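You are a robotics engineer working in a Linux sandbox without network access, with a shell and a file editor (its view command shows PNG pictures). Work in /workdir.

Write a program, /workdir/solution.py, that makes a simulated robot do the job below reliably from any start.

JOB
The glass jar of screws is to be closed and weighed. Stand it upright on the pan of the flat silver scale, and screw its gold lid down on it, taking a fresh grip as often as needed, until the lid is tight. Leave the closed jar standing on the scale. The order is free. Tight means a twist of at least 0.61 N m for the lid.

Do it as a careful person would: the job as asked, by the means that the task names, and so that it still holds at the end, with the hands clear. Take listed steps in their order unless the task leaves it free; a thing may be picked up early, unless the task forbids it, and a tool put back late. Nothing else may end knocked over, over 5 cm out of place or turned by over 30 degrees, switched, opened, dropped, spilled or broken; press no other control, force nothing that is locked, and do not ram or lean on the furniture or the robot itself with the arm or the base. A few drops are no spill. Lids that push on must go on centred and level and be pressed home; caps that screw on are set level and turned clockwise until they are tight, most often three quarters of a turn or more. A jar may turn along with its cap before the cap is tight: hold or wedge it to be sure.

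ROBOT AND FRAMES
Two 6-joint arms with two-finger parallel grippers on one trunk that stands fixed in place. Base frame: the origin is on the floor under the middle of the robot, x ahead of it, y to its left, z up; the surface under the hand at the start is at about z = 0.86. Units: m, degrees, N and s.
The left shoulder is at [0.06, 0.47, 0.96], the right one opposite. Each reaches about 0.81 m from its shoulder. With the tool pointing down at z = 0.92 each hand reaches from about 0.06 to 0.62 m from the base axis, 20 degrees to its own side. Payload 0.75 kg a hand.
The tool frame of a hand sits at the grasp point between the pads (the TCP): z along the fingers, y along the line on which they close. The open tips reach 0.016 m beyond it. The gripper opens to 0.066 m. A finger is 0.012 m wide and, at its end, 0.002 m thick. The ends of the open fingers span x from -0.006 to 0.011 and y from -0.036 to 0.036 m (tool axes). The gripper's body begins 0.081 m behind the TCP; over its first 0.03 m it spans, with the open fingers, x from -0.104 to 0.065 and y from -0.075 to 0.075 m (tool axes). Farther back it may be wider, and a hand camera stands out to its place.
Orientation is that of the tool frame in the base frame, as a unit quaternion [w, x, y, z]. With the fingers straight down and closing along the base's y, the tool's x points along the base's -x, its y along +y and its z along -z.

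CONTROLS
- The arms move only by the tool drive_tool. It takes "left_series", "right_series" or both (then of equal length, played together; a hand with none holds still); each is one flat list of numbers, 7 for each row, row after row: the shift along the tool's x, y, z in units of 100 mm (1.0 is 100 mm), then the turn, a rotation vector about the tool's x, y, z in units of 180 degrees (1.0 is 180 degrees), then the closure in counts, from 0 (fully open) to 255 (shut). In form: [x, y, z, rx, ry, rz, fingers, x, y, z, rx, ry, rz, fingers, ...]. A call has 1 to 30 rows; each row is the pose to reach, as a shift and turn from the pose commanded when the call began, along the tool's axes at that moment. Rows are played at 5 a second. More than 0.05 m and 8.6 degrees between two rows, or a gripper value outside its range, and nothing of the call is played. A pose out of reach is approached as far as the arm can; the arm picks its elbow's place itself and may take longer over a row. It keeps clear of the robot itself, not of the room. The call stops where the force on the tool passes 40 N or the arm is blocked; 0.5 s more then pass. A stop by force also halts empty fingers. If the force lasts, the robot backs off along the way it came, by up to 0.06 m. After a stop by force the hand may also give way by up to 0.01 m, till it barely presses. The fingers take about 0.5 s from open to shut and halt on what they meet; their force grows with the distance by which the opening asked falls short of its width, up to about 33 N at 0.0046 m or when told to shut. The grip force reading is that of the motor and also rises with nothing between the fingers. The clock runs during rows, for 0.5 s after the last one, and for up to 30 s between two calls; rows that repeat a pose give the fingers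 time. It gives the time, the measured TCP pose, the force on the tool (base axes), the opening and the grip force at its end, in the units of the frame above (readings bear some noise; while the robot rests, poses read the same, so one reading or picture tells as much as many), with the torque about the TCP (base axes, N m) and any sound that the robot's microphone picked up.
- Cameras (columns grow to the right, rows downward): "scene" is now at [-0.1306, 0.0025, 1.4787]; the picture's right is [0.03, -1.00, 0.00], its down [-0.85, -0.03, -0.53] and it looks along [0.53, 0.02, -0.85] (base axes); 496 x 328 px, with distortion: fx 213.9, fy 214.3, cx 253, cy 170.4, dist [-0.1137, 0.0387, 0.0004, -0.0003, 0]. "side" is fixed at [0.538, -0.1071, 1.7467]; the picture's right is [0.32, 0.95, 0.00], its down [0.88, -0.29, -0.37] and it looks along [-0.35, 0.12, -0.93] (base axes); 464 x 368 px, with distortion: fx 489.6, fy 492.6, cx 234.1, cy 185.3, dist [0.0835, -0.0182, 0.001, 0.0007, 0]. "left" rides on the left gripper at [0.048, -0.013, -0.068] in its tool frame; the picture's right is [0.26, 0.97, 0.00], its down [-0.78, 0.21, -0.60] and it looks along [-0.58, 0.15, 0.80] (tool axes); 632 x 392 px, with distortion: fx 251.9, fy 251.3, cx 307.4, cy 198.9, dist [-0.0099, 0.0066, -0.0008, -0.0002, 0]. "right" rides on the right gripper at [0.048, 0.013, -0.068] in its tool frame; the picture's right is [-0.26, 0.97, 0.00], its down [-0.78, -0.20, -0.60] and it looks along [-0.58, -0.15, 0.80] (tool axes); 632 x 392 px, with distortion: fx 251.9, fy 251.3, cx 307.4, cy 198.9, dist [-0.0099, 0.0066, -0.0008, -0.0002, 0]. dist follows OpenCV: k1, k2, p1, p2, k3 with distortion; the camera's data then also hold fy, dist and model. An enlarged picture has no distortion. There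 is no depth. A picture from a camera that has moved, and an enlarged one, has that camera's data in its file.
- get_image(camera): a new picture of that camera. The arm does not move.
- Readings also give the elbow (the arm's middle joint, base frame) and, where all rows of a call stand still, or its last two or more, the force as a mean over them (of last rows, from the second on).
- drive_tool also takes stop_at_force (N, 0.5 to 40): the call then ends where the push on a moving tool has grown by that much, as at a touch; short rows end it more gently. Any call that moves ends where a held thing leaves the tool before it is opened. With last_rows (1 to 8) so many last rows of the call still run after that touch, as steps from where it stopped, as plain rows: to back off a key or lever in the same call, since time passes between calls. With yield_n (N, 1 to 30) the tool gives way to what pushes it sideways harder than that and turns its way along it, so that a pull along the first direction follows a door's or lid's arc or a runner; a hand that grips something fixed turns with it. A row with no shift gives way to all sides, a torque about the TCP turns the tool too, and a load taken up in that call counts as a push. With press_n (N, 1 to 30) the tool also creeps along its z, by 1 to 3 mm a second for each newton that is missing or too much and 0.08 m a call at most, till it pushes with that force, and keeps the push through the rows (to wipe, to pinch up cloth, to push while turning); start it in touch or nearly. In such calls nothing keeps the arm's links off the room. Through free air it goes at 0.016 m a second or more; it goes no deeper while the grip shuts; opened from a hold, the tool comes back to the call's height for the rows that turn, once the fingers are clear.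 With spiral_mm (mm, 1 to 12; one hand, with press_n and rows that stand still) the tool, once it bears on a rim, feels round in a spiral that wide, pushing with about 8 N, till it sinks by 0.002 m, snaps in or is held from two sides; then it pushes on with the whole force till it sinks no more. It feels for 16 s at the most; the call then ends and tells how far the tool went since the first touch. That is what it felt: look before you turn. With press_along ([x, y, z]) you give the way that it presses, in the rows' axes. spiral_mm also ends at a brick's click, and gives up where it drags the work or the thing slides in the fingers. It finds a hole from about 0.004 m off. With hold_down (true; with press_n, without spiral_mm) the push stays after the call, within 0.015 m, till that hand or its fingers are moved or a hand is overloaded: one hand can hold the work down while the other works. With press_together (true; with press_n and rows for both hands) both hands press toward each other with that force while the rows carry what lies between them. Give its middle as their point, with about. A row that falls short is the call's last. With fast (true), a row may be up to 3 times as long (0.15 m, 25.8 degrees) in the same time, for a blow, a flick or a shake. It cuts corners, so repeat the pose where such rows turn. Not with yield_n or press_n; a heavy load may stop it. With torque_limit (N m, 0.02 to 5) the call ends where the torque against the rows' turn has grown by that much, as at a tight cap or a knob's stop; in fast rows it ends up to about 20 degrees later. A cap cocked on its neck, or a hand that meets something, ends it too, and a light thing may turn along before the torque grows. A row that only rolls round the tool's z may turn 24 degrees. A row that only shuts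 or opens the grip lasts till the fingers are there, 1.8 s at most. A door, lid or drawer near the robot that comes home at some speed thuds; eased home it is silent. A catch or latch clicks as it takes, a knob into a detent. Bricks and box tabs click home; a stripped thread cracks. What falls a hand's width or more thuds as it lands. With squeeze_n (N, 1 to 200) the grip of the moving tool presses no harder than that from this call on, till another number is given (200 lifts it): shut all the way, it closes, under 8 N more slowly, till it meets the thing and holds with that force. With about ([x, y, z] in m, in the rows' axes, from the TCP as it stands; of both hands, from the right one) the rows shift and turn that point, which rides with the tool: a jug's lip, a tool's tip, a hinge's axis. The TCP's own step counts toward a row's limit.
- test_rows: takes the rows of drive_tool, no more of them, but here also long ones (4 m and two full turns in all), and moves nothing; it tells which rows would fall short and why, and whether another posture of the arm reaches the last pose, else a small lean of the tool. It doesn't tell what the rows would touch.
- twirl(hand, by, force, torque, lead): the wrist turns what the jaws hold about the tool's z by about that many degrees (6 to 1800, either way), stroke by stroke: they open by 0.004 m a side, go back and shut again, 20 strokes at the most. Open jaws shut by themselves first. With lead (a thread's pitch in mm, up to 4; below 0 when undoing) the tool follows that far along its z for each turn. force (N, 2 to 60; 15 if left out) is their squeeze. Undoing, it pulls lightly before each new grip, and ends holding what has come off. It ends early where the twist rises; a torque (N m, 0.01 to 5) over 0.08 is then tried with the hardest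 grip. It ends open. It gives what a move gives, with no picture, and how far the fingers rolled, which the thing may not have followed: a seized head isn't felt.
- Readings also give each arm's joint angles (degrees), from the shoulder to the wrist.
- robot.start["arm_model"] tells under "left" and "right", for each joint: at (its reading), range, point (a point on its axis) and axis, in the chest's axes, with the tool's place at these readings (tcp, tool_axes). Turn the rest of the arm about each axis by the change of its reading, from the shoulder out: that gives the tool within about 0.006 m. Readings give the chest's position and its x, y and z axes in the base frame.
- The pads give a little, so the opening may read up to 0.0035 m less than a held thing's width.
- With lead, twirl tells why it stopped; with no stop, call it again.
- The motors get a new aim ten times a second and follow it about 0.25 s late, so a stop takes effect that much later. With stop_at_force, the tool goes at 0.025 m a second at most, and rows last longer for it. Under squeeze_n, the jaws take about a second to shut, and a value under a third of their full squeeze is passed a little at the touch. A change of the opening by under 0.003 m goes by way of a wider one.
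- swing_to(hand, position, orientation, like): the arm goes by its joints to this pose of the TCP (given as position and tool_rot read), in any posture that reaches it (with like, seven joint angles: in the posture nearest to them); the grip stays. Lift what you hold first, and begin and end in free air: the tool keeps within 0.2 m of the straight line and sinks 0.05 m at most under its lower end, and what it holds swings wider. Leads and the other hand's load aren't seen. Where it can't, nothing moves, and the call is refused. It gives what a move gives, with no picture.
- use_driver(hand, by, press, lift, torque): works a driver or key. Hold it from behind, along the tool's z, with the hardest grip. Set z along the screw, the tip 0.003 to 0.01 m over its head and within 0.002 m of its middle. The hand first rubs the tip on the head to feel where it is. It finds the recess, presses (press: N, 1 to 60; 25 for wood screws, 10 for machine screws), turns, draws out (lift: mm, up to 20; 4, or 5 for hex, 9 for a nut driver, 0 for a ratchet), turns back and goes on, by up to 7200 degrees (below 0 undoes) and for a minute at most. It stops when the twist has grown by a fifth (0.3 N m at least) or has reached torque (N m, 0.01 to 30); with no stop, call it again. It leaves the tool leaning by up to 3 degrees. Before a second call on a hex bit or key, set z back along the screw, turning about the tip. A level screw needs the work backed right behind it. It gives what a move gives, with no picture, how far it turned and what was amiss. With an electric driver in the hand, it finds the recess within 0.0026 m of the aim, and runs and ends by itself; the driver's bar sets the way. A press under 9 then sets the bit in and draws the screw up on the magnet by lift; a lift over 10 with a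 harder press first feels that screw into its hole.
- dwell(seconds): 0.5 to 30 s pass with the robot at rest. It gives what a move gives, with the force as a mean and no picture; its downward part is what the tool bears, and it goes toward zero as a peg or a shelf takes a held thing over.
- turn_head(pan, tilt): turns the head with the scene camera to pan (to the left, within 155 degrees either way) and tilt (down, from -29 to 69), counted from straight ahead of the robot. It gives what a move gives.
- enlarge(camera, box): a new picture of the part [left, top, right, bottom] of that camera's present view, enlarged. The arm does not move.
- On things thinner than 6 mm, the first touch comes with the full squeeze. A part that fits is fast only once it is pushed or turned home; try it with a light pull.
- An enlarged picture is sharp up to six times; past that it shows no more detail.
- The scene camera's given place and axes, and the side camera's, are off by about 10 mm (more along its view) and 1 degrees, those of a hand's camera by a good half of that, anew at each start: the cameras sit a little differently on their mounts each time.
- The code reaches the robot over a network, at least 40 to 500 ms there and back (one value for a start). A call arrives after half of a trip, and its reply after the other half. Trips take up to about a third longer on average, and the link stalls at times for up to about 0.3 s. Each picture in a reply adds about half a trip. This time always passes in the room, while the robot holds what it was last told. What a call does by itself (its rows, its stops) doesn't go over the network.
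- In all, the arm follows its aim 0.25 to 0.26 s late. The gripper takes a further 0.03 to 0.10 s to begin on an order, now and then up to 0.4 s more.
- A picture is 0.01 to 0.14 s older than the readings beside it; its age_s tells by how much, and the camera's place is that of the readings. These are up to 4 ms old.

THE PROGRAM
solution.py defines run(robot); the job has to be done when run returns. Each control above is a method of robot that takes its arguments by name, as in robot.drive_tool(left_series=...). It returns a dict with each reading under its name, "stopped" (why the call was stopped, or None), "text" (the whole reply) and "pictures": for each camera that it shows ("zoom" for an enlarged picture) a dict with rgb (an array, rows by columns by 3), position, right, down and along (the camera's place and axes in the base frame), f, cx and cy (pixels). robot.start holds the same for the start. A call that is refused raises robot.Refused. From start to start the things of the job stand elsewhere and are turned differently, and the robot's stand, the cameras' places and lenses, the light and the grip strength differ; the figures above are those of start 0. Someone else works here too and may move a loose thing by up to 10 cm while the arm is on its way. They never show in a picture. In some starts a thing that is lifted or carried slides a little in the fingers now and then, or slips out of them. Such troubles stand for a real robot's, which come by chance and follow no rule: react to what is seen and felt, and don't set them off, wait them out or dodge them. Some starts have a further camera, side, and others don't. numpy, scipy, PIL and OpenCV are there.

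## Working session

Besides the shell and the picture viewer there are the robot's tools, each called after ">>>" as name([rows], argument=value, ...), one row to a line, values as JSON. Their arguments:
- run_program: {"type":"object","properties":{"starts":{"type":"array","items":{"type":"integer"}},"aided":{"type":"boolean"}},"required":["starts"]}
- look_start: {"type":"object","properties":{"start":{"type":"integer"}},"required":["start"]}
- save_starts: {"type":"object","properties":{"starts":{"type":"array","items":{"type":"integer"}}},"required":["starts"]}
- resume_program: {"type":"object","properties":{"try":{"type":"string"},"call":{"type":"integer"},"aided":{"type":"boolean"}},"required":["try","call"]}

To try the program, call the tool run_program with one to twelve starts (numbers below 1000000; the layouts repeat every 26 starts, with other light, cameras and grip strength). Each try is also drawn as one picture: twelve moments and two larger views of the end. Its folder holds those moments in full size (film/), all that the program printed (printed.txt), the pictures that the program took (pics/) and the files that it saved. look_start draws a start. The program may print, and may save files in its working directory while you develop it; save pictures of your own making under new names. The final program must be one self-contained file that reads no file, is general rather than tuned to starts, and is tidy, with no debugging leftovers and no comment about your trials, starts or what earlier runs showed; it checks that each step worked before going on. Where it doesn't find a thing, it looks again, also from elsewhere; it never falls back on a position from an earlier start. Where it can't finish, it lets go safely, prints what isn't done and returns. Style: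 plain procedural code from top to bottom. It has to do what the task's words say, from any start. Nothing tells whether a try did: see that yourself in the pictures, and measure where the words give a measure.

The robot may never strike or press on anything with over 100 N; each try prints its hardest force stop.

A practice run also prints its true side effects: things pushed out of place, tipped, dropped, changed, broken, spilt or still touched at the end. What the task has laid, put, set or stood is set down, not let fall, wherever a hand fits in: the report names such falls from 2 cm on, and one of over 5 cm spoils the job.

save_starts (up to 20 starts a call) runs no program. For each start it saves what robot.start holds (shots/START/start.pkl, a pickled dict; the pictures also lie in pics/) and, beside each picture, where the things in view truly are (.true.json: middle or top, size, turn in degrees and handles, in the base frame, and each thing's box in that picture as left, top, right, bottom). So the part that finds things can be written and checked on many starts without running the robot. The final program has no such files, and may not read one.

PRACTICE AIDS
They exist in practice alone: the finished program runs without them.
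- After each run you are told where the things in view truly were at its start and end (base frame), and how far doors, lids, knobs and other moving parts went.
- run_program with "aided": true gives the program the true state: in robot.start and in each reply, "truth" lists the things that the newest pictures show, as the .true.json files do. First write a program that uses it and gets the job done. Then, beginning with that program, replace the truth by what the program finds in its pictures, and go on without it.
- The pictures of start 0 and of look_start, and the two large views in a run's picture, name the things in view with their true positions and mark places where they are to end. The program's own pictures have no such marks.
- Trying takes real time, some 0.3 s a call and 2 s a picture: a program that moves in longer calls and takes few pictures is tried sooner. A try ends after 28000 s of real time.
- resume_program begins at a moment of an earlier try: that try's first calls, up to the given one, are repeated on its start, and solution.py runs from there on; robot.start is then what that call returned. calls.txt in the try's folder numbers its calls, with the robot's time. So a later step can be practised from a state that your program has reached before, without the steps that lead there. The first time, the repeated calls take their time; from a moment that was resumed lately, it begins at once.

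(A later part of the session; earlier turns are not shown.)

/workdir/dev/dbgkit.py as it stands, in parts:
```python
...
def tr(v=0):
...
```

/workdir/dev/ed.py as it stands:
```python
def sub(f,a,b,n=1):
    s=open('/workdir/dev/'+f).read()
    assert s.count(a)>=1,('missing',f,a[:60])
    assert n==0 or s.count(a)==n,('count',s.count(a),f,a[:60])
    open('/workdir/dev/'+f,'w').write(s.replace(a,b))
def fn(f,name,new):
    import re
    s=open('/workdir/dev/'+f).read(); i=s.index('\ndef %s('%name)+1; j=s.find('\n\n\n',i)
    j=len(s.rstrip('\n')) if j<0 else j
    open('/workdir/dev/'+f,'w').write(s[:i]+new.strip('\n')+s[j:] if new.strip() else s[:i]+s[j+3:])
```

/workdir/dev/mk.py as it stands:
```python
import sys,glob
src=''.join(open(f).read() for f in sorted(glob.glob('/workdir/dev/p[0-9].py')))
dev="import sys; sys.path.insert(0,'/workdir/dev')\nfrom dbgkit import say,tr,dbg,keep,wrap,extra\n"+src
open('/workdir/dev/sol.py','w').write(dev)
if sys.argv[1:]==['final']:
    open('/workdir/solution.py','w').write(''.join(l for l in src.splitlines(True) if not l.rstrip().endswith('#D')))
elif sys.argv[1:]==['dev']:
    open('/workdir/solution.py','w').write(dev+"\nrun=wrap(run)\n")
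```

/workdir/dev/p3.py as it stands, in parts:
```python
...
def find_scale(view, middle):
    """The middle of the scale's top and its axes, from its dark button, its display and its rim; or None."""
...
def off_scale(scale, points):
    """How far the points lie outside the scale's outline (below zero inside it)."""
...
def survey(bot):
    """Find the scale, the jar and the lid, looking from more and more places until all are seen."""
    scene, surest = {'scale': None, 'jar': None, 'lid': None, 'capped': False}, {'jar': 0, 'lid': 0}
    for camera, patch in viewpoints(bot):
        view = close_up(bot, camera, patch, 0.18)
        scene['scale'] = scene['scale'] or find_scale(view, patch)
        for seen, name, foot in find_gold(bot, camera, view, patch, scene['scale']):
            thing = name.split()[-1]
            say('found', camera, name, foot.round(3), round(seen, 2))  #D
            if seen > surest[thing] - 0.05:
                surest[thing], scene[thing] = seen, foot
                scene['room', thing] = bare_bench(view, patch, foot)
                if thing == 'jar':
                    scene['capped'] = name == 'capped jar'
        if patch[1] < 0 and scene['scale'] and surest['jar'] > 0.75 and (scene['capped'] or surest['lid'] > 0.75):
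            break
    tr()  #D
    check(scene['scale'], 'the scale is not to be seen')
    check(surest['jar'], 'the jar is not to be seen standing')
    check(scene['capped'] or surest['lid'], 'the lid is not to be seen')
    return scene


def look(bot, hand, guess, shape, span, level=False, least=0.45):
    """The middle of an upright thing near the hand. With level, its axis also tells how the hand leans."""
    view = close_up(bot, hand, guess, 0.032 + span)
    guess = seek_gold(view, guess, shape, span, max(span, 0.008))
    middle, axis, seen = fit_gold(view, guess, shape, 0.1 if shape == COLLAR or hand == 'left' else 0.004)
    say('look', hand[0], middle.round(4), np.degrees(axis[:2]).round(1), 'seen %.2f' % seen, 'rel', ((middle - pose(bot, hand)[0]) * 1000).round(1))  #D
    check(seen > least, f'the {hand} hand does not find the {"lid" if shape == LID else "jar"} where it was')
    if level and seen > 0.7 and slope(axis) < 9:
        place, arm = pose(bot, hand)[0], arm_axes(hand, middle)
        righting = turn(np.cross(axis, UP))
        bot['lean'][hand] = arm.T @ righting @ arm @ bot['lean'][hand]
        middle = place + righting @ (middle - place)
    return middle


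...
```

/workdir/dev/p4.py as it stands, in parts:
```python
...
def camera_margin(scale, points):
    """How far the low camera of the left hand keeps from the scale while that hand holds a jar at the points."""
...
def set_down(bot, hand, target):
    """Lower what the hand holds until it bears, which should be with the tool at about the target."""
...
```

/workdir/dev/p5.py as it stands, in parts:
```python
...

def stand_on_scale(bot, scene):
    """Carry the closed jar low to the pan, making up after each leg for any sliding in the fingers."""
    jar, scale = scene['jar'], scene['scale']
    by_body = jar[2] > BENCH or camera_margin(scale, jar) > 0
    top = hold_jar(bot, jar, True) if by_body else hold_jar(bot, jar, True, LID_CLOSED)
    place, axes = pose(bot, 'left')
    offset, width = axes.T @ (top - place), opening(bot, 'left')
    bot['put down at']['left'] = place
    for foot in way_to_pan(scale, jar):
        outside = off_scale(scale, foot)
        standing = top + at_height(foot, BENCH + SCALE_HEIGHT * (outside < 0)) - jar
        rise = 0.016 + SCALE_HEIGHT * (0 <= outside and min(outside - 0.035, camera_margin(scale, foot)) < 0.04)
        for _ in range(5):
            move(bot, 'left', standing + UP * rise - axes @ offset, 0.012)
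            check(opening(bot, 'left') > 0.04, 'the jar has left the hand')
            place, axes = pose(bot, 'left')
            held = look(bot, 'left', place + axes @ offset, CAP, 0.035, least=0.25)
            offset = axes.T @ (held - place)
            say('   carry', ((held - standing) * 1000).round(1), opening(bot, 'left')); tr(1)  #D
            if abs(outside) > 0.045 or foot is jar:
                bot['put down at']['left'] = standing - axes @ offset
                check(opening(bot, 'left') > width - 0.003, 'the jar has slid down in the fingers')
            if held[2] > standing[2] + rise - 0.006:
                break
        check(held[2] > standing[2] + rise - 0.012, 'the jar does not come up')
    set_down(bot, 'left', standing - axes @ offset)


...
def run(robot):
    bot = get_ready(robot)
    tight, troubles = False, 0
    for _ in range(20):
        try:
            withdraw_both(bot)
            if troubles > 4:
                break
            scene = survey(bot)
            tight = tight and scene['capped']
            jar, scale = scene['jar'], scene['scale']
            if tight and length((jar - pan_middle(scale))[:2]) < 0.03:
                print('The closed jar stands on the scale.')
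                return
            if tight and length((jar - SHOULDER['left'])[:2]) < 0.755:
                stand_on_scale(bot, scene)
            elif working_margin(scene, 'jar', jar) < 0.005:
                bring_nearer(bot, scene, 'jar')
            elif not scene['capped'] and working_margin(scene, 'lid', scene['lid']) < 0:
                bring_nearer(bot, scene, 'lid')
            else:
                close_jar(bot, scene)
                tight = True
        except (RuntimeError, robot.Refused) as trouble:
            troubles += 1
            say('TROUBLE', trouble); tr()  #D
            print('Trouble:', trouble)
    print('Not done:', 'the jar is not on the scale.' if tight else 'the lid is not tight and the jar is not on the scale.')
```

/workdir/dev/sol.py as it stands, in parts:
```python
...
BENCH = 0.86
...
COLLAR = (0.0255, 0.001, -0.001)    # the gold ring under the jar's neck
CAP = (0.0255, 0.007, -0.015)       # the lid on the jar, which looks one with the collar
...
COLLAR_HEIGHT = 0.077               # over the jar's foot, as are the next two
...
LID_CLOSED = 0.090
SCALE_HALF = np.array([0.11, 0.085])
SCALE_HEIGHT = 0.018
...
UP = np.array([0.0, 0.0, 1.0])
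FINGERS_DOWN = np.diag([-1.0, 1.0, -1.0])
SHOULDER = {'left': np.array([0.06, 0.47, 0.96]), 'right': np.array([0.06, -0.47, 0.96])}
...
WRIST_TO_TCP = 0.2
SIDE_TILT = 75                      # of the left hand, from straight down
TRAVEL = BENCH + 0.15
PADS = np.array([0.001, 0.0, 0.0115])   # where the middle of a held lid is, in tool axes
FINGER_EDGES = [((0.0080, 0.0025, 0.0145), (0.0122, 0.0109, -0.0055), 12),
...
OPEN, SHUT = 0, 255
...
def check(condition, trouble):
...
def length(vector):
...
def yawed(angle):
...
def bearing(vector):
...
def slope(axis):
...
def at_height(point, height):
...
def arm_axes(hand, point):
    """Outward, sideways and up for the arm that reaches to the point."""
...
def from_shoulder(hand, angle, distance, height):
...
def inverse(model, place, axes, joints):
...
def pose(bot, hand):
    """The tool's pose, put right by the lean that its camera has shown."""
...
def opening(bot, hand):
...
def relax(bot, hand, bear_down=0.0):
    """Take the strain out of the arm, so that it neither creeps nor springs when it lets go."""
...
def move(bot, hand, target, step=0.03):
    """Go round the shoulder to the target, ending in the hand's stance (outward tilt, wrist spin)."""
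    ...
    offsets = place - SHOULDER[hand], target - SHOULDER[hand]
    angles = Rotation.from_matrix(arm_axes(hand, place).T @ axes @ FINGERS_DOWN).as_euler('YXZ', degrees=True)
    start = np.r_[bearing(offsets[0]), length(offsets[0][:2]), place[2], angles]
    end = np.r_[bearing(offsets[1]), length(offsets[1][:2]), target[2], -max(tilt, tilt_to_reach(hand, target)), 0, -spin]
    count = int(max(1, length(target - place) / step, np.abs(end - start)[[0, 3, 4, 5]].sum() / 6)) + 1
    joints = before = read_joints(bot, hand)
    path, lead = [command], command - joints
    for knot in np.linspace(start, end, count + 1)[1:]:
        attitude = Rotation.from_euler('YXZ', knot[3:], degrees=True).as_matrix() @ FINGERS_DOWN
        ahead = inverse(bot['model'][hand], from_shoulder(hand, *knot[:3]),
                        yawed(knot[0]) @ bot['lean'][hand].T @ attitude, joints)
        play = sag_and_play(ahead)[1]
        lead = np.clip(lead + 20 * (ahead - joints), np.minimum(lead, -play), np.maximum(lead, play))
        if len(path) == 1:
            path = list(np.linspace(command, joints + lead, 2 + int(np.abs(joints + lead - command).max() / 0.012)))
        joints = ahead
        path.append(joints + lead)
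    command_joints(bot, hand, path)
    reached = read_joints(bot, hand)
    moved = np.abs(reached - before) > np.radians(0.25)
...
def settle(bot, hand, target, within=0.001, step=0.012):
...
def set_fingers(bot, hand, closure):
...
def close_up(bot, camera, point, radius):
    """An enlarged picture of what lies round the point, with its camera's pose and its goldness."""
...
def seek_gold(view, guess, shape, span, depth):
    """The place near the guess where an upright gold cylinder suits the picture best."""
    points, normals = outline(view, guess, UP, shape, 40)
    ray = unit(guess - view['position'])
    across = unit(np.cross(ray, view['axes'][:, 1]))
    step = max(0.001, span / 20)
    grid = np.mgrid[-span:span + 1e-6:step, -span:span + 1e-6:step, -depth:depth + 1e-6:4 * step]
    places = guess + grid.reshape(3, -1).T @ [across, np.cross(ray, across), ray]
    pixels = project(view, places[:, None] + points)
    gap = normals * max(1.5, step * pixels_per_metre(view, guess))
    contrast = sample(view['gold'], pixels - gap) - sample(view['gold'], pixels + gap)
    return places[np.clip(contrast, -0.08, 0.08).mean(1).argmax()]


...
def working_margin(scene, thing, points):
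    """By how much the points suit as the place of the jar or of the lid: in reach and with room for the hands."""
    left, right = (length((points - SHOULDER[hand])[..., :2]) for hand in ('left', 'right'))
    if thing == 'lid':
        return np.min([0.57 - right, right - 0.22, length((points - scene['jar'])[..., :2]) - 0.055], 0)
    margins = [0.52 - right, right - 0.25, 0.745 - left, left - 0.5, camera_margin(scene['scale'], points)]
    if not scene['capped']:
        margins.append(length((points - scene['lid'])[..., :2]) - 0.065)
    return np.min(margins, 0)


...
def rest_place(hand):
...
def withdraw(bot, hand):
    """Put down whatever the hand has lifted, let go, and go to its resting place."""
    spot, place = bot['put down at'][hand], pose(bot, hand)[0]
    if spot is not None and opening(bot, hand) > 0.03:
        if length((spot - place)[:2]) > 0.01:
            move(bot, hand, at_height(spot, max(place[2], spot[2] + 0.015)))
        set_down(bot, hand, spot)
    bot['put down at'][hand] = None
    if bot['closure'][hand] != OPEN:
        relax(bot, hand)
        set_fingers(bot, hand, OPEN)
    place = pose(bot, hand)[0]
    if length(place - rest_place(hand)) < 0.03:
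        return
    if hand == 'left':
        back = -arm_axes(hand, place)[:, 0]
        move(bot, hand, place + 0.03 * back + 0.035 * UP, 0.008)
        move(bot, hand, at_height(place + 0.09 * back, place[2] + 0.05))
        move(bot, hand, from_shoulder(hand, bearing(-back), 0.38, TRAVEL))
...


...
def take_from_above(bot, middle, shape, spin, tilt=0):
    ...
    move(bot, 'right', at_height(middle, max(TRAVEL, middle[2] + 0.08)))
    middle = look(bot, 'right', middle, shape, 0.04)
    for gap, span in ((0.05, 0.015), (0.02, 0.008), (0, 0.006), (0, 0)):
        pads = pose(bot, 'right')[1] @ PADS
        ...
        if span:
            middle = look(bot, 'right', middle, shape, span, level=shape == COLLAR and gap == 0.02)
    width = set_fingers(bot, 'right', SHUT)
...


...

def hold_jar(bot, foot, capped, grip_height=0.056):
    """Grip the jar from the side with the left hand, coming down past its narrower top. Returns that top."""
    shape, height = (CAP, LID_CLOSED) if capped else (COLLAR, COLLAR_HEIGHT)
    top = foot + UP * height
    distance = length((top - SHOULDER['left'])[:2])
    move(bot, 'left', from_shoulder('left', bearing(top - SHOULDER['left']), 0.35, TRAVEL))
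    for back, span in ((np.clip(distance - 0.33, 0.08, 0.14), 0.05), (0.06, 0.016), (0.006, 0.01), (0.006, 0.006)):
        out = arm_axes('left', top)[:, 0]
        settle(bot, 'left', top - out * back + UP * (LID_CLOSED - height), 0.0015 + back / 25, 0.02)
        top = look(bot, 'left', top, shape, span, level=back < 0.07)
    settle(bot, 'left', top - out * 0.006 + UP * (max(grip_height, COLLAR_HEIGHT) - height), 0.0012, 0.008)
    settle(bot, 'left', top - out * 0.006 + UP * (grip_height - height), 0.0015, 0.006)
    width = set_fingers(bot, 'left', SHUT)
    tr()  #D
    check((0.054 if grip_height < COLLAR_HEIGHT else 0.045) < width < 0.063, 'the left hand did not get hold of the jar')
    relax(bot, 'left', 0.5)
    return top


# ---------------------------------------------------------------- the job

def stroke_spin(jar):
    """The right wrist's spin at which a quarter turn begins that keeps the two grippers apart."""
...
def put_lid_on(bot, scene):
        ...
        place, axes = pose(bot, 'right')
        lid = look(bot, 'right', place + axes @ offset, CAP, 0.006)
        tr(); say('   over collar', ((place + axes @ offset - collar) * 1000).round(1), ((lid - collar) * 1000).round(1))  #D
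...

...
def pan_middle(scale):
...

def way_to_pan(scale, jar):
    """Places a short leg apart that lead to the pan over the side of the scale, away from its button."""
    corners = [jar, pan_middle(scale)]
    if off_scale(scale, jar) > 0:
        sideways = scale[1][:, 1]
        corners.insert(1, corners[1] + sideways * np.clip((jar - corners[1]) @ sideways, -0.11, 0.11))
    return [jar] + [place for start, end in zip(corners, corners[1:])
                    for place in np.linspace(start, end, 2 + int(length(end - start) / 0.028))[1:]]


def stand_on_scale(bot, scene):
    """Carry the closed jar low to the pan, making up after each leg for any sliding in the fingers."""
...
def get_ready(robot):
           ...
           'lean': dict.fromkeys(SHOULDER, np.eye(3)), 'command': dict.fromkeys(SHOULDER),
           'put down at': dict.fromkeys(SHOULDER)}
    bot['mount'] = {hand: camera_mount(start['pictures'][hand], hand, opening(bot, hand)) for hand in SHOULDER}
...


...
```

View /workdir/dev/a.png

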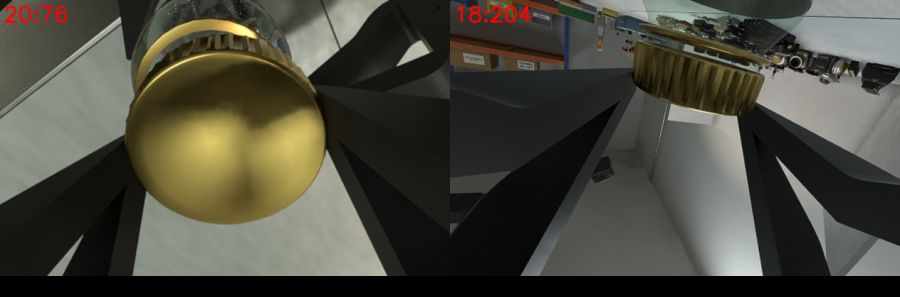

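```bash
cd /workdir/dev && cat > e2.py <<'EOF'
from ed import *
sub('p1.py','''        attitude = Rotation.from_euler('YXZ', knot[3:], degrees=True).as_matrix() @ FINGERS_DOWN
        ahead = inverse(bot['model'][hand], from_shoulder(hand, *knot[:3]),
                        yawed(knot[0]) @ bot['lean'][hand].T @ attitude, joints)
''','''        attitude = bot['lean'][hand].T @ Rotation.from_euler('YXZ', knot[3:], degrees=True).as_matrix() @ FINGERS_DOWN
        skew = bearing(attitude[:, 2]) if hand == 'left' else 0    # a nearly straight wrist can't bend sideways
        ahead = inverse(bot['model'][hand], from_shoulder(hand, *knot[:3]), yawed(knot[0] - skew) @ attitude, joints)
''')
sub('p1.py','''SIDE_TILT = 75                      # of the left hand, from straight down
''','''SIDE_TILT = 75                      # of the left hand, from straight down
SIDE_REACH = 0.76                   # of the left hand at that tilt
''')
sub('p2.py','''    step = max(0.001, span / 20)
    grid = np.mgrid[-span:span + 1e-6:step, -span:span + 1e-6:step, -depth:depth + 1e-6:4 * step]
''','''    step, height, depth = np.clip(span / 20, 0.001, 0.0022), min(span, 0.05), min(depth, 0.05)
    grid = np.mgrid[-span:span + 1e-6:step, -height:height + 1e-6:step, -depth:depth + 1e-6:4 * step]
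''')
sub('p3.py','slope(axis) < 9:','slope(axis) < 17:')
sub('p3.py',"'lid': None, 'capped': False}","'lid': None, 'capped': False, 'reach': bot['reach']}")
sub('p3.py',"    scene, surest = {'scale': None, 'jar': None, 'lid': None, 'capped': False, 'reach': bot['reach']}, {'jar': 0, 'lid': 0}\n","    scene = {'scale': None, 'jar': None, 'lid': None, 'capped': False, 'reach': bot['reach']}\n    surest = {'jar': 0, 'lid': 0}\n")
sub('p4.py','0.745 - left',"scene['reach'] - left")
sub('p5.py',"'put down at': dict.fromkeys(SHOULDER)}","'put down at': dict.fromkeys(SHOULDER), 'reach': SIDE_REACH - 0.02}")
sub('p4.py','''    if bot['closure'][hand] != OPEN:
        relax(bot, hand)
        set_fingers(bot, hand, OPEN)
    place = pose(bot, hand)[0]
    if length(place - rest_place(hand)) < 0.03:
        return
    if hand == 'left':
''','''    if bot['closure'][hand] != OPEN and opening(bot, hand) > 0.001:
        relax(bot, hand)
        set_fingers(bot, hand, OPEN)
    if length(pose(bot, hand)[0] - rest_place(hand)) > 0.03:
        go_to_rest(bot, hand)
    if bot['closure'][hand] != OPEN:
        set_fingers(bot, hand, OPEN)


def go_to_rest(bot, hand):
    place = pose(bot, hand)[0]
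    if hand == 'left':
''')
sub('p4.py','''    middle = look(bot, 'right', middle, shape, 0.04)
''','''    height, middle = middle[2], look(bot, 'right', middle, shape, 0.05)
    check(abs(middle[2] - height) < 0.035, 'something else stands where the right hand was to grip')
''')
sub('p4.py','level=shape == COLLAR and gap == 0.02','level=shape == COLLAR and gap > 0')
fn('p4.py','hold_jar','''
def hold_jar(bot, foot, capped, grip_height=0.056):
    """Grip the jar from the side with the left hand, coming down past its narrower top. Returns that top."""
    shape, height = (CAP, LID_CLOSED) if capped else (COLLAR, COLLAR_HEIGHT)
    top = foot + UP * height
    distance = length((top - SHOULDER['left'])[:2])
    move(bot, 'left', from_shoulder('left', bearing(top - SHOULDER['left']), 0.35, TRAVEL))
    for back, span in ((np.clip(distance - 0.33, 0.1, 0.14), 0.07), (0.085, 0.025), (0.055, 0.012), (0.002, 0.01), (0.002, 0.006)):
        out = arm_axes('left', top)[:, 0]
        settle(bot, 'left', top - out * back + UP * (LID_CLOSED - height), 0.0015 + back / 25, 0.02)
        top = look(bot, 'left', top, shape, span, level=back < 0.1)
        if back < 0.06 and length((top - SHOULDER['left'])[:2]) > SIDE_REACH:
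            bot['reach'] = min(bot['reach'], distance)
            check(False, 'the jar is too far for the left hand')
    settle(bot, 'left', top - out * back + UP * (max(grip_height, COLLAR_HEIGHT) - height), 0.0012, 0.008)
    settle(bot, 'left', top - out * back + UP * (grip_height - height), 0.0015, 0.006)
    width = set_fingers(bot, 'left', SHUT)
    tr()  #D
    check((0.054 if grip_height < COLLAR_HEIGHT else 0.045) < width < 0.063, 'the left hand did not get hold of the jar')
    relax(bot, 'left', 0.5)
    return top
''')
sub('p5.py',"shape, 0.04)\n    for span in (0.015, 0.006):","shape, 0.05)\n    for span in (0.015, 0.008):")
sub('p5.py',"place + axes @ offset, CAP, 0.006)","place + axes @ offset, CAP, 0.006, least=0.25)")
fn('p5.py','way_to_pan','''
def way_to_pan(scale, jar):
    """Stops that lead to the pan over the side of the scale, away from its button, with none over its edge."""
    corners = [jar, pan_middle(scale)]
    if off_scale(scale, jar) > 0:
        side = (jar - corners[1]) @ scale[1][:, 1]
        corners[1:1] = [corners[1] + scale[1][:, 1] * np.clip(side, -limit, limit) for limit in SCALE_HALF[1] + [0.046, -0.018]]
    stops = [place for start, end in zip(corners, corners[1:])
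             for place in np.linspace(start, end, 2 + int(length(end - start) / 0.035))[1:]]
    return [jar] + [place for place in stops if not -0.015 < off_scale(scale, place) < 0.04]
''')
EOF
python3 e2.py && python3 mk.py dev && python3 -c "
from sol import *
s=(np.array([.4,.1,.878]),np.eye(3))
for j in ([.3,-.16,.86],[.42,-.015,.86],[.3,-.03,.86],[.45,.14,.878]): print(np.array(way_to_pan(s,np.array(j)))[:,:2].round(3).tolist())"; grep -n "^def " p4.py
```

```text
[[0.3, -0.16], [0.32, -0.138], [0.339, -0.117], [0.359, -0.096], [0.379, -0.074], [0.398, -0.052], [0.418, -0.031], [0.418, 0.033], [0.418, 0.066], [0.418, 0.1]]
[[0.42, -0.015], [0.418, 0.033], [0.418, 0.066], [0.418, 0.1]]
[[0.3, -0.03], [0.33, -0.03], [0.359, -0.03], [0.388, -0.03], [0.418, -0.03], [0.418, 0.033], [0.418, 0.066], [0.418, 0.1]]
[[0.45, 0.14], [0.434, 0.12], [0.418, 0.1]]
3:def camera_margin(scale, points):
8:def working_margin(scene, thing, points):
19:def choose_place(scene, thing):
31:def rest_place(hand):
35:def set_down(bot, hand, target):
49:def withdraw(bot, hand):
66:def go_to_rest(bot, hand):
82:def withdraw_both(bot):
88:def take_from_above(bot, middle, shape, spin, tilt=0):
108:def bring_nearer(bot, scene, thing):
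125:def hold_jar(bot, foot, capped, grip_height=0.056):
```

```bash
cd /workdir/dev && cat > e3.py <<'EOF'
from ed import *
sub('p4.py',"min(bot['reach'], distance)","min(bot['reach'], distance - 0.02)")
sub('p5.py',"length((jar - SHOULDER['left'])[:2]) < 0.755","length((jar - SHOULDER['left'])[:2]) < bot['reach'] + 0.012")
fn('p5.py','stand_on_scale','''
def carry(bot, grip, scale, foot):
    """Bring the held jar to hang low over the foot, making up for any sliding. Returns the tool's place for standing it there."""
    outside = off_scale(scale, foot)
    top = at_height(foot, BENCH + SCALE_HEIGHT * (outside < 0)) + grip['foot to top']
    rise = 0.016 + SCALE_HEIGHT * (0 <= outside and min(outside - 0.035, camera_margin(scale, foot)) < 0.04)
    for _ in range(5):
        move(bot, 'left', top + UP * rise - pose(bot, 'left')[1] @ grip['tool to top'], 0.012)
        check(opening(bot, 'left') > 0.04, 'the jar has left the hand')
        place, axes = pose(bot, 'left')
        held = look(bot, 'left', place + axes @ grip['tool to top'], CAP, 0.035, least=0.25)
        grip['tool to top'] = axes.T @ (held - place)
        say('   carry', ((held - top) * 1000).round(1), opening(bot, 'left')); tr(1)  #D
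        if abs(outside) > 0.04:
            bot['put down at']['left'] = place + top - held
            check(opening(bot, 'left') > grip['width'] - 0.003, 'the jar has slid down in the fingers')
        if held[2] > top[2] + rise - 0.006:
            return place + top - held
    check(False, 'the jar does not come up')


def find_scale_again(bot, scale):
    """The scale where it is now. While the arm hides its display, it counts as unmoved."""
    found = find_scale(close_up(bot, 'scene', scale[0], 0.2), scale[0])
    return found if found and length(found[0] - scale[0]) < 0.13 and found[1][:, 0] @ scale[1][:, 0] > 0.85 else scale


def stand_on_scale(bot, scene):
    """Carry the closed jar to the pan in short legs and set it down there."""
    foot, scale = scene['jar'], scene['scale']
    by_body = foot[2] > BENCH or camera_margin(scale, foot) > 0
    top = hold_jar(bot, foot, True) if by_body else hold_jar(bot, foot, True, LID_CLOSED)
    place, axes = pose(bot, 'left')
    grip = {'foot to top': top - foot, 'tool to top': axes.T @ (top - place), 'width': opening(bot, 'left')}
    bot['put down at']['left'] = place
    for _ in range(4):
        scale = find_scale_again(bot, scale)
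        if length((foot - pan_middle(scale))[:2]) < 0.02:
            break
        for foot in way_to_pan(scale, foot):
            place = carry(bot, grip, scale, foot)
    set_down(bot, 'left', place)
''')
EOF
python3 e3.py && python3 mk.py dev && python3 -c "import sol"
cat > brief.sh <<'EOF'
#!/bin/bash
# usage: brief.sh RUNPREFIX PATTERN
for d in /workdir/runs/$1*; do grep -E "$2" $d/out.txt | sed -E "s/ +/ /g; s|^|${d##*start}: |" | cut -c1-${3:-150}; done
EOF
chmod +x brief.sh
```

```text
(no output)
```

>>> run_program(starts=[13,18,4,7,9,21], aided=true)

```text
start 13: the program ran to its end; ended at 608 s after 377 calls; force stops 0; side effects: screw jar tipped; picture: runs/016_start13/film.png
truly, at the start (base frame, m): screw jar middle [0.425, -0.046, 0.906], turned -157.0 degrees; kitchen scale pan top [0.418, 0.1, 0.878], turned -90.0 degrees; kitchen scale tare button middle [0.314, 0.045, 0.879], slid to -0.0 (shut 0.0, open 0.002); lid middle [0.3, -0.07, 0.867], turned -90.0 degrees; kitchen scale middle [0.4, 0.1, 0.869], turned -90.0 degrees; test card middle [0.31, 0.275, 0.86], turned 0.0 degrees; label roll middle [0.6, 0.0, 0.886], turned -90.0 degrees; rubber stamp middle [0.6, 0.26, 0.899], turned -80.0 degrees; relay socket middle [0.618, -0.355, 0.869], turned -89.0 degrees; relay socket middle [0.637, -0.361, 0.885], turned -50.0 degrees; short rail clamp middle [0.595, -0.403, 0.866], turned -81.0 degrees
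truly, at the end (base frame, m): screw jar middle [0.483, -0.205, 0.89], turned -142.0 degrees; kitchen scale pan top [0.418, 0.1, 0.878], turned -90.0 degrees; microfibre cloth middle [0.412, 0.498, 0.863], its own corners [[0.287, 0.626, 0.863], [0.282, 0.382, 0.864], [0.529, 0.376, 0.863], [0.533, 0.619, 0.864]], 100% lying open; test card middle [0.31, 0.275, 0.86], turned 0.0 degrees; rubber stamp middle [0.6, 0.26, 0.899], turned -80.0 degrees; dryer heat dial middle [0.731, 0.4, 0.986], turned to -50.0 degrees (shut -50.0, open 50.0); ink pad middle [0.685, 0.27, 0.866], turned -90.0 degrees; dryer heat switch middle [0.726, 0.4, 0.915], turned to -25.0 degrees (shut -25.0, open 25.0); kitchen scale middle [0.4, 0.1, 0.869], turned -90.0 degrees; dryer door middle [0.729, 0.548, 0.988], turned to 0.0 degrees (shut 0.0, open 110.0); lid middle [0.509, -0.239, 0.89], turned -142.0 degrees; printer power switch middle [0.707, 0.124, 0.945], turned to -25.0 degrees (shut -25.0, open 25.0); long rail clamp middle [0.593, -0.43, 0.866], turned -90.0 degrees; short rail clamp middle [0.595, -0.403, 0.866], turned -81.0 degrees; kitchen scale tare button middle [0.314, 0.045, 0.879], slid to -0.0 (shut 0.0, open 0.002); grey terminal block with a red wire middle [0.594, -0.499, 0.864], turned -90.0 degrees
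truly, parts that move: kitchen scale tare button slides from 0 (shut) to 2 (open) mm: -0 at the start, -0 to -0 on the way, -0 at the end; dryer heat switch turns from -25 (shut) to 25 (open) degrees: -25 at the start, -25 to -25 on the way, -25 at the end; dryer door turns from 0 (shut) to 110 (open) degrees: 0 at the start, 0 to 0 on the way, 0 at the end; printer power switch turns from -25 (shut) to 25 (open) degrees: -25 at the start, -25 to -25 on the way, -25 at the end; dryer heat dial turns from -50 (shut) to 50 (open) degrees: -50 at the start, -50 to -50 on the way, -50 at the end; print key slides from 0 (shut) to 4 (open) mm: -0 at the start, -0 to -0 on the way, -0 at the end
Trouble: the left hand does not find the jar where it was
Trouble: the left hand does not find the jar where it was
Trouble: the jar has left the hand
Trouble: the left arm stopped: stopped in row 1 (left hand): the held thing left the tool; the commanded pose is now the measured one
Trouble: the jar is not to be seen standing
Not done: the jar is not on the scale.

start 18: the program ran to its end; ended at 308 s after 231 calls; force stops 0; side effects: none; picture: runs/016_start18/film.png
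truly, at the start (base frame, m): screw jar middle [0.444, -0.218, 0.906], turned 71.0 degrees; kitchen scale pan top [0.418, 0.1, 0.878], turned -90.0 degrees; microfibre cloth middle [0.412, 0.498, 0.863], its own corners [[0.287, 0.626, 0.863], [0.282, 0.382, 0.864], [0.529, 0.376, 0.863], [0.533, 0.619, 0.864]], 100% lying open; test card middle [0.31, 0.275, 0.86], turned 0.0 degrees; lid middle [0.3, -0.07, 0.867], turned -90.0 degrees; short rail clamp middle [0.595, -0.403, 0.866], turned -81.0 degrees; long rail clamp middle [0.593, -0.43, 0.866], turned -90.0 degrees; relay socket middle [0.618, -0.355, 0.869], turned -89.0 degrees; relay socket middle [0.637, -0.362, 0.885], turned -50.0 degrees; relay socket middle [0.632, -0.423, 0.885], turned -70.0 degrees; relay socket middle [0.644, -0.439, 0.899], turned 117.0 degrees; relay socket middle [0.63, -0.419, 0.869], turned -67.0 degrees; relay socket middle [0.667, -0.363, 0.897], turned -106.0 degrees; grey terminal block with a red wire middle [0.594, -0.499, 0.864], turned -90.0 degrees; relay socket middle [0.668, -0.354, 0.869], turned -89.0 degrees
truly, at the end (base frame, m): screw jar middle [0.416, 0.101, 0.924], turned 97.0 degrees; kitchen scale pan top [0.418, 0.1, 0.878], turned -90.0 degrees; test card middle [0.31, 0.275, 0.86], turned 0.0 degrees; rubber stamp middle [0.6, 0.26, 0.899], turned -80.0 degrees; lid middle [0.416, 0.101, 0.967], turned 32.0 degrees; microfibre cloth middle [0.412, 0.498, 0.863], its own corners [[0.287, 0.626, 0.863], [0.282, 0.382, 0.864], [0.529, 0.376, 0.863], [0.533, 0.619, 0.864]], 100% lying open; kitchen scale middle [0.4, 0.1, 0.869], turned -90.0 degrees; ink pad middle [0.685, 0.27, 0.866], turned -90.0 degrees; dryer heat dial middle [0.731, 0.4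, 0.986], turned to -50.0 degrees (shut -50.0, open 50.0); dryer heat switch middle [0.726, 0.4, 0.915], turned to -25.0 degrees (shut -25.0, open 25.0); kitchen scale tare button middle [0.314, 0.045, 0.879], slid to -0.0 (shut 0.0, open 0.002); dryer door middle [0.73, 0.547, 0.988], turned to 0.0 degrees (shut 0.0, open 110.0); long rail clamp middle [0.593, -0.43, 0.866], turned -90.0 degrees; short rail clamp middle [0.595, -0.403, 0.866], turned -81.0 degrees; grey terminal block with a red wire middle [0.594, -0.499, 0.864], turned -90.0 degrees; relay socket middle [0.644, -0.439, 0.899], turned 117.0 degrees
truly, parts that move: dryer heat dial turns from -50 (shut) to 50 (open) degrees: -50 at the start, -50 to -50 on the way, -50 at the end; dryer heat switch turns from -25 (shut) to 25 (open) degrees: -25 at the start, -25 to -25 on the way, -25 at the end; kitchen scale tare button slides from 0 (shut) to 2 (open) mm: -0 at the start, -0 to -0 on the way, -0 at the end; dryer door turns from 0 (shut) to 110 (open) degrees: 0 at the start, 0 to 0 on the way, 0 at the end; print key slides from 0 (shut) to 4 (open) mm: -0 at the start, -0 to -0 on the way, -0 at the end; printer lid turns from 0 (shut) to 105 (open) degrees: -0 at the start, -0 to -0 on the way, -0 at the end; printer power switch turns from -25 (shut) to 25 (open) degrees: -25 at the start, -25 to -25 on the way, -25 at the end
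The closed jar stands on the scale.

start 4: the program ran to its end; ended at 335 s after 199 calls; force stops 0; side effects: none; picture: runs/016_start4/film.png
truly, at the start (base frame, m): screw jar middle [0.344, -0.19, 0.906], turned 108.0 degrees; kitchen scale pan top [0.418, 0.15, 0.878], turned -90.0 degrees; kitchen scale tare button middle [0.314, 0.095, 0.879], slid to -0.0 (shut 0.0, open 0.002); lid middle [0.3, -0.02, 0.867], turned -90.0 degrees; kitchen scale middle [0.4, 0.15, 0.869], turned -90.0 degrees; short rail clamp middle [0.595, -0.353, 0.866], turned -81.0 degrees; test card middle [0.31, 0.325, 0.86], turned 0.0 degrees; long rail clamp middle [0.593, -0.38, 0.866], turned -90.0 degrees; label roll middle [0.6, 0.05, 0.886], turned -90.0 degrees; relay socket middle [0.618, -0.305, 0.869], turned -89.0 degrees; relay socket middle [0.637, -0.311, 0.885], turned -50.0 degrees; relay socket middle [0.632, -0.373, 0.885], turned -70.0 degrees; relay socket middle [0.644, -0.389, 0.899], turned 117.0 degrees; relay socket middle [0.63, -0.369, 0.869], turned -67.0 degrees; relay socket middle [0.667, -0.313, 0.897], turned -106.0 degrees; grey terminal block with a red wire middle [0.594, -0.449, 0.864], turned -90.0 degrees
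truly, at the end (base frame, m): screw jar middle [0.432, 0.152, 0.924], turned 131.0 degrees; kitchen scale pan top [0.418, 0.15, 0.878], turned -90.0 degrees; lid middle [0.432, 0.152, 0.967], turned 11.0 degrees; rubber stamp middle [0.6, 0.31, 0.899], turned -80.0 degrees; test card middle [0.31, 0.325, 0.86], turned 0.0 degrees; kitchen scale middle [0.4, 0.15, 0.869], turned -90.0 degrees; microfibre cloth middle [0.412, 0.548, 0.863], its own corners [[0.287, 0.676, 0.863], [0.282, 0.432, 0.864], [0.529, 0.426, 0.863], [0.533, 0.669, 0.864]], 100% lying open; ink pad middle [0.685, 0.32, 0.866], turned -90.0 degrees; dryer heat dial middle [0.731, 0.45, 0.986], turned to -50.0 degrees (shut -50.0, open 50.0); kitchen scale tare button middle [0.314, 0.095, 0.879], slid to -0.0 (shut 0.0, open 0.002); printer power switch middle [0.707, 0.174, 0.945], turned to -25.0 degrees (shut -25.0, open 25.0); label roll middle [0.6, 0.05, 0.886], turned -90.0 degrees; print key middle [0.712, 0.11, 0.935], slid to -0.0 (shut 0.0, open 0.004); long rail clamp middle [0.593, -0.38, 0.866], turned -90.0 degrees; dryer door middle [0.729, 0.598, 0.988], turned to 0.0 degrees (shut 0.0, open 110.0); grey terminal block with a red wire middle [0.594, -0.449, 0.864], turned -90.0 degrees
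truly, parts that move: kitchen scale tare button slides from 0 (shut) to 2 (open) mm: -0 at the start, -0 to -0 on the way, -0 at the end; dryer heat dial turns from -50 (shut) to 50 (open) degrees: -50 at the start, -50 to -50 on the way, -50 at the end; printer power switch turns from -25 (shut) to 25 (open) degrees: -25 at the start, -25 to -25 on the way, -25 at the end; print key slides from 0 (shut) to 4 (open) mm: -0 at the start, -0 to -0 on the way, -0 at the end; dryer door turns from 0 (shut) to 110 (open) degrees: 0 at the start, 0 to 0 on the way, 0 at the end; printer lid turns from 0 (shut) to 105 (open) degrees: -0 at the start, -0 to -0 on the way, -0 at the end
The closed jar stands on the scale.

start 7: the program ran to its end; ended at 380 s after 241 calls; force stops 0; side effects: none; picture: runs/016_start7/film.png
truly, at the start (base frame, m): screw jar middle [0.423, -0.081, 0.906], turned 29.0 degrees; kitchen scale pan top [0.418, 0.1, 0.878], turned -90.0 degrees; kitchen scale tare button middle [0.314, 0.045, 0.879], slid to -0.0 (shut 0.0, open 0.002); lid middle [0.3, -0.07, 0.867], turned -90.0 degrees; kitchen scale middle [0.4, 0.1, 0.869], turned -90.0 degrees; test card middle [0.31, 0.275, 0.86], turned 0.0 degrees; label roll middle [0.6, 0.0, 0.886], turned -90.0 degrees; rubber stamp middle [0.6, 0.26, 0.899], turned -80.0 degrees
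truly, at the end (base frame, m): screw jar middle [0.414, 0.102, 0.924], turned 40.0 degrees; kitchen scale pan top [0.418, 0.1, 0.878], turned -90.0 degrees; test card middle [0.31, 0.275, 0.86], turned 0.0 degrees; rubber stamp middle [0.6, 0.26, 0.899], turned -80.0 degrees; microfibre cloth middle [0.412, 0.498, 0.863], its own corners [[0.287, 0.626, 0.863], [0.282, 0.382, 0.864], [0.529, 0.376, 0.863], [0.533, 0.619, 0.864]], 100% lying open; lid middle [0.414, 0.102, 0.967], turned 35.0 degrees; kitchen scale middle [0.4, 0.1, 0.869], turned -90.0 degrees; ink pad middle [0.685, 0.27, 0.866], turned -90.0 degrees; dryer heat dial middle [0.731, 0.4, 0.986], turned to -50.0 degrees (shut -50.0, open 50.0); dryer heat switch middle [0.726, 0.4, 0.915], turned to -25.0 degrees (shut -25.0, open 25.0); kitchen scale tare button middle [0.314, 0.045, 0.879], slid to -0.0 (shut 0.0, open 0.002); printer power switch middle [0.707, 0.124, 0.945], turned to -25.0 degrees (shut -25.0, open 25.0); dryer door middle [0.73, 0.547, 0.988], turned to 0.0 degrees (shut 0.0, open 110.0); long rail clamp middle [0.593, -0.43, 0.866], turned -90.0 degrees; short rail clamp middle [0.595, -0.403, 0.866], turned -81.0 degrees; grey terminal block with a red wire middle [0.594, -0.499, 0.864], turned -90.0 degrees
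truly, parts that move: kitchen scale tare button slides from 0 (shut) to 2 (open) mm: -0 at the start, -0 to -0 on the way, -0 at the end; dryer heat dial turns from -50 (shut) to 50 (open) degrees: -50 at the start, -50 to -50 on the way, -50 at the end; dryer heat switch turns from -25 (shut) to 25 (open) degrees: -25 at the start, -25 to -25 on the way, -25 at the end; printer power switch turns from -25 (shut) to 25 (open) degrees: -25 at the start, -25 to -25 on the way, -25 at the end; dryer door turns from 0 (shut) to 110 (open) degrees: 0 at the start, 0 to 0 on the way, 0 at the end; print key slides from 0 (shut) to 4 (open) mm: -0 at the start, -0 to -0 on the way, -0 at the end; printer lid turns from 0 (shut) to 105 (open) degrees: -0 at the start, -0 to -0 on the way, -0 at the end
The closed jar stands on the scale.

start 9: the program ran to its end; ended at 772 s after 456 calls; force stops 0; side effects: none; picture: runs/016_start9/film.png
truly, at the start (base frame, m): screw jar middle [0.412, -0.213, 0.906], turned -66.0 degrees; kitchen scale pan top [0.418, 0.1, 0.878], turned -90.0 degrees; kitchen scale tare button middle [0.314, 0.045, 0.879], slid to -0.0 (shut 0.0, open 0.002); lid middle [0.3, -0.07, 0.867], turned -90.0 degrees; kitchen scale middle [0.4, 0.1, 0.869], turned -90.0 degrees; test card middle [0.31, 0.275, 0.86], turned 0.0 degrees; label roll middle [0.6, 0.0, 0.886], turned -90.0 degrees
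truly, at the end (base frame, m): screw jar middle [0.3, -0.128, 0.906], turned -53.0 degrees; kitchen scale pan top [0.418, 0.1, 0.878], turned -90.0 degrees; test card middle [0.31, 0.275, 0.86], turned 0.0 degrees; microfibre cloth middle [0.412, 0.498, 0.863], its own corners [[0.287, 0.626, 0.863], [0.282, 0.382, 0.864], [0.529, 0.376, 0.863], [0.533, 0.619, 0.864]], 100% lying open; rubber stamp middle [0.6, 0.26, 0.899], turned -80.0 degrees; kitchen scale middle [0.4, 0.1, 0.869], turned -90.0 degrees; dryer heat dial middle [0.731, 0.4, 0.986], turned to -50.0 degrees (shut -50.0, open 50.0); ink pad middle [0.685, 0.27, 0.866], turned -90.0 degrees; dryer heat switch middle [0.726, 0.4, 0.915], turned to -25.0 degrees (shut -25.0, open 25.0); kitchen scale tare button middle [0.314, 0.045, 0.879], slid to -0.0 (shut 0.0, open 0.002); lid middle [0.3, -0.128, 0.949], turned -119.0 degrees; printer power switch middle [0.707, 0.124, 0.945], turned to -25.0 degrees (shut -25.0, open 25.0); dryer door middle [0.729, 0.548, 0.988], turned to 0.0 degrees (shut 0.0, open 110.0); long rail clamp middle [0.593, -0.43, 0.866], turned -90.0 degrees; short rail clamp middle [0.595, -0.403, 0.866], turned -81.0 degrees; grey terminal block with a red wire middle [0.594, -0.499, 0.864], turned -90.0 degrees
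truly, parts that move: kitchen scale tare button slides from 0 (shut) to 2 (open) mm: -0 at the start, -0 to -0 on the way, -0 at the end; dryer heat dial turns from -50 (shut) to 50 (open) degrees: -50 at the start, -50 to -50 on the way, -50 at the end; dryer heat switch turns from -25 (shut) to 25 (open) degrees: -25 at the start, -25 to -25 on the way, -25 at the end; printer power switch turns from -25 (shut) to 25 (open) degrees: -25 at the start, -25 to -25 on the way, -25 at the end; dryer door turns from 0 (shut) to 110 (open) degrees: 0 at the start, 0 to 0 on the way, 0 at the end; print key slides from 0 (shut) to 4 (open) mm: -0 at the start, -0 to -0 on the way, -0 at the end
Trouble: the jar is too far for the left hand
Trouble: the left hand does not find the jar where it was
Trouble: the left hand did not get hold of the jar
Trouble: the jar has slid down in the fingers
Trouble: the jar has slid down in the fingers
Not done: the jar is not on the scale.

start 21: the program ran to its end; ended at 305 s after 225 calls; force stops 0; side effects: none; picture: runs/016_start21/film.png
truly, at the start (base frame, m): screw jar middle [0.417, 0.009, 0.906], turned 25.0 degrees; kitchen scale pan top [0.418, 0.15, 0.878], turned -90.0 degrees; kitchen scale tare button middle [0.314, 0.095, 0.879], slid to -0.0 (shut 0.0, open 0.002); lid middle [0.3, -0.02, 0.867], turned -90.0 degrees; kitchen scale middle [0.4, 0.15, 0.869], turned -90.0 degrees; test card middle [0.31, 0.325, 0.86], turned 0.0 degrees; label roll middle [0.6, 0.05, 0.886], turned -90.0 degrees
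truly, at the end (base frame, m): screw jar middle [0.416, 0.156, 0.924], turned 40.0 degrees; kitchen scale pan top [0.418, 0.15, 0.878], turned -90.0 degrees; lid middle [0.416, 0.156, 0.967], turned 60.0 degrees; test card middle [0.31, 0.325, 0.86], turned 0.0 degrees; rubber stamp middle [0.6, 0.31, 0.899], turned -80.0 degrees; kitchen scale middle [0.4, 0.15, 0.869], turned -90.0 degrees; microfibre cloth middle [0.412, 0.548, 0.863], its own corners [[0.287, 0.676, 0.863], [0.282, 0.432, 0.864], [0.529, 0.426, 0.863], [0.533, 0.669, 0.864]], 100% lying open; ink pad middle [0.685, 0.32, 0.866], turned -90.0 degrees; kitchen scale tare button middle [0.314, 0.095, 0.879], slid to -0.0 (shut 0.0, open 0.002); dryer heat dial middle [0.731, 0.45, 0.986], turned to -50.0 degrees (shut -50.0, open 50.0); printer power switch middle [0.707, 0.174, 0.945], turned to -25.0 degrees (shut -25.0, open 25.0); dryer heat switch middle [0.726, 0.45, 0.915], turned to -25.0 degrees (shut -25.0, open 25.0); label roll middle [0.6, 0.05, 0.886], turned -90.0 degrees; print key middle [0.712, 0.11, 0.935], slid to -0.0 (shut 0.0, open 0.004); long rail clamp middle [0.593, -0.38, 0.866], turned -90.0 degrees; grey terminal block with a red wire middle [0.594, -0.449, 0.864], turned -90.0 degrees
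truly, parts that move: kitchen scale tare button slides from 0 (shut) to 2 (open) mm: -0 at the start, -0 to -0 on the way, -0 at the end; dryer heat dial turns from -50 (shut) to 50 (open) degrees: -50 at the start, -50 to -50 on the way, -50 at the end; printer power switch turns from -25 (shut) to 25 (open) degrees: -25 at the start, -25 to -25 on the way, -25 at the end; dryer heat switch turns from -25 (shut) to 25 (open) degrees: -25 at the start, -25 to -25 on the way, -25 at the end; print key slides from 0 (shut) to 4 (open) mm: -0 at the start, -0 to -0 on the way, -0 at the end; front feed roller turns from 0 (shut) to 360 (open) degrees: -0.2 at the start, -0.2 to -0.2 on the way, -0.2 at the end; printer lid turns from 0 (shut) to 105 (open) degrees: -0 at the start, -0 to -0 on the way, -0 at the end; dryer door turns from 0 (shut) to 110 (open) degrees: 0 at the start, 0 to 0 on the way, 0 at the end
The closed jar stands on the scale.
```

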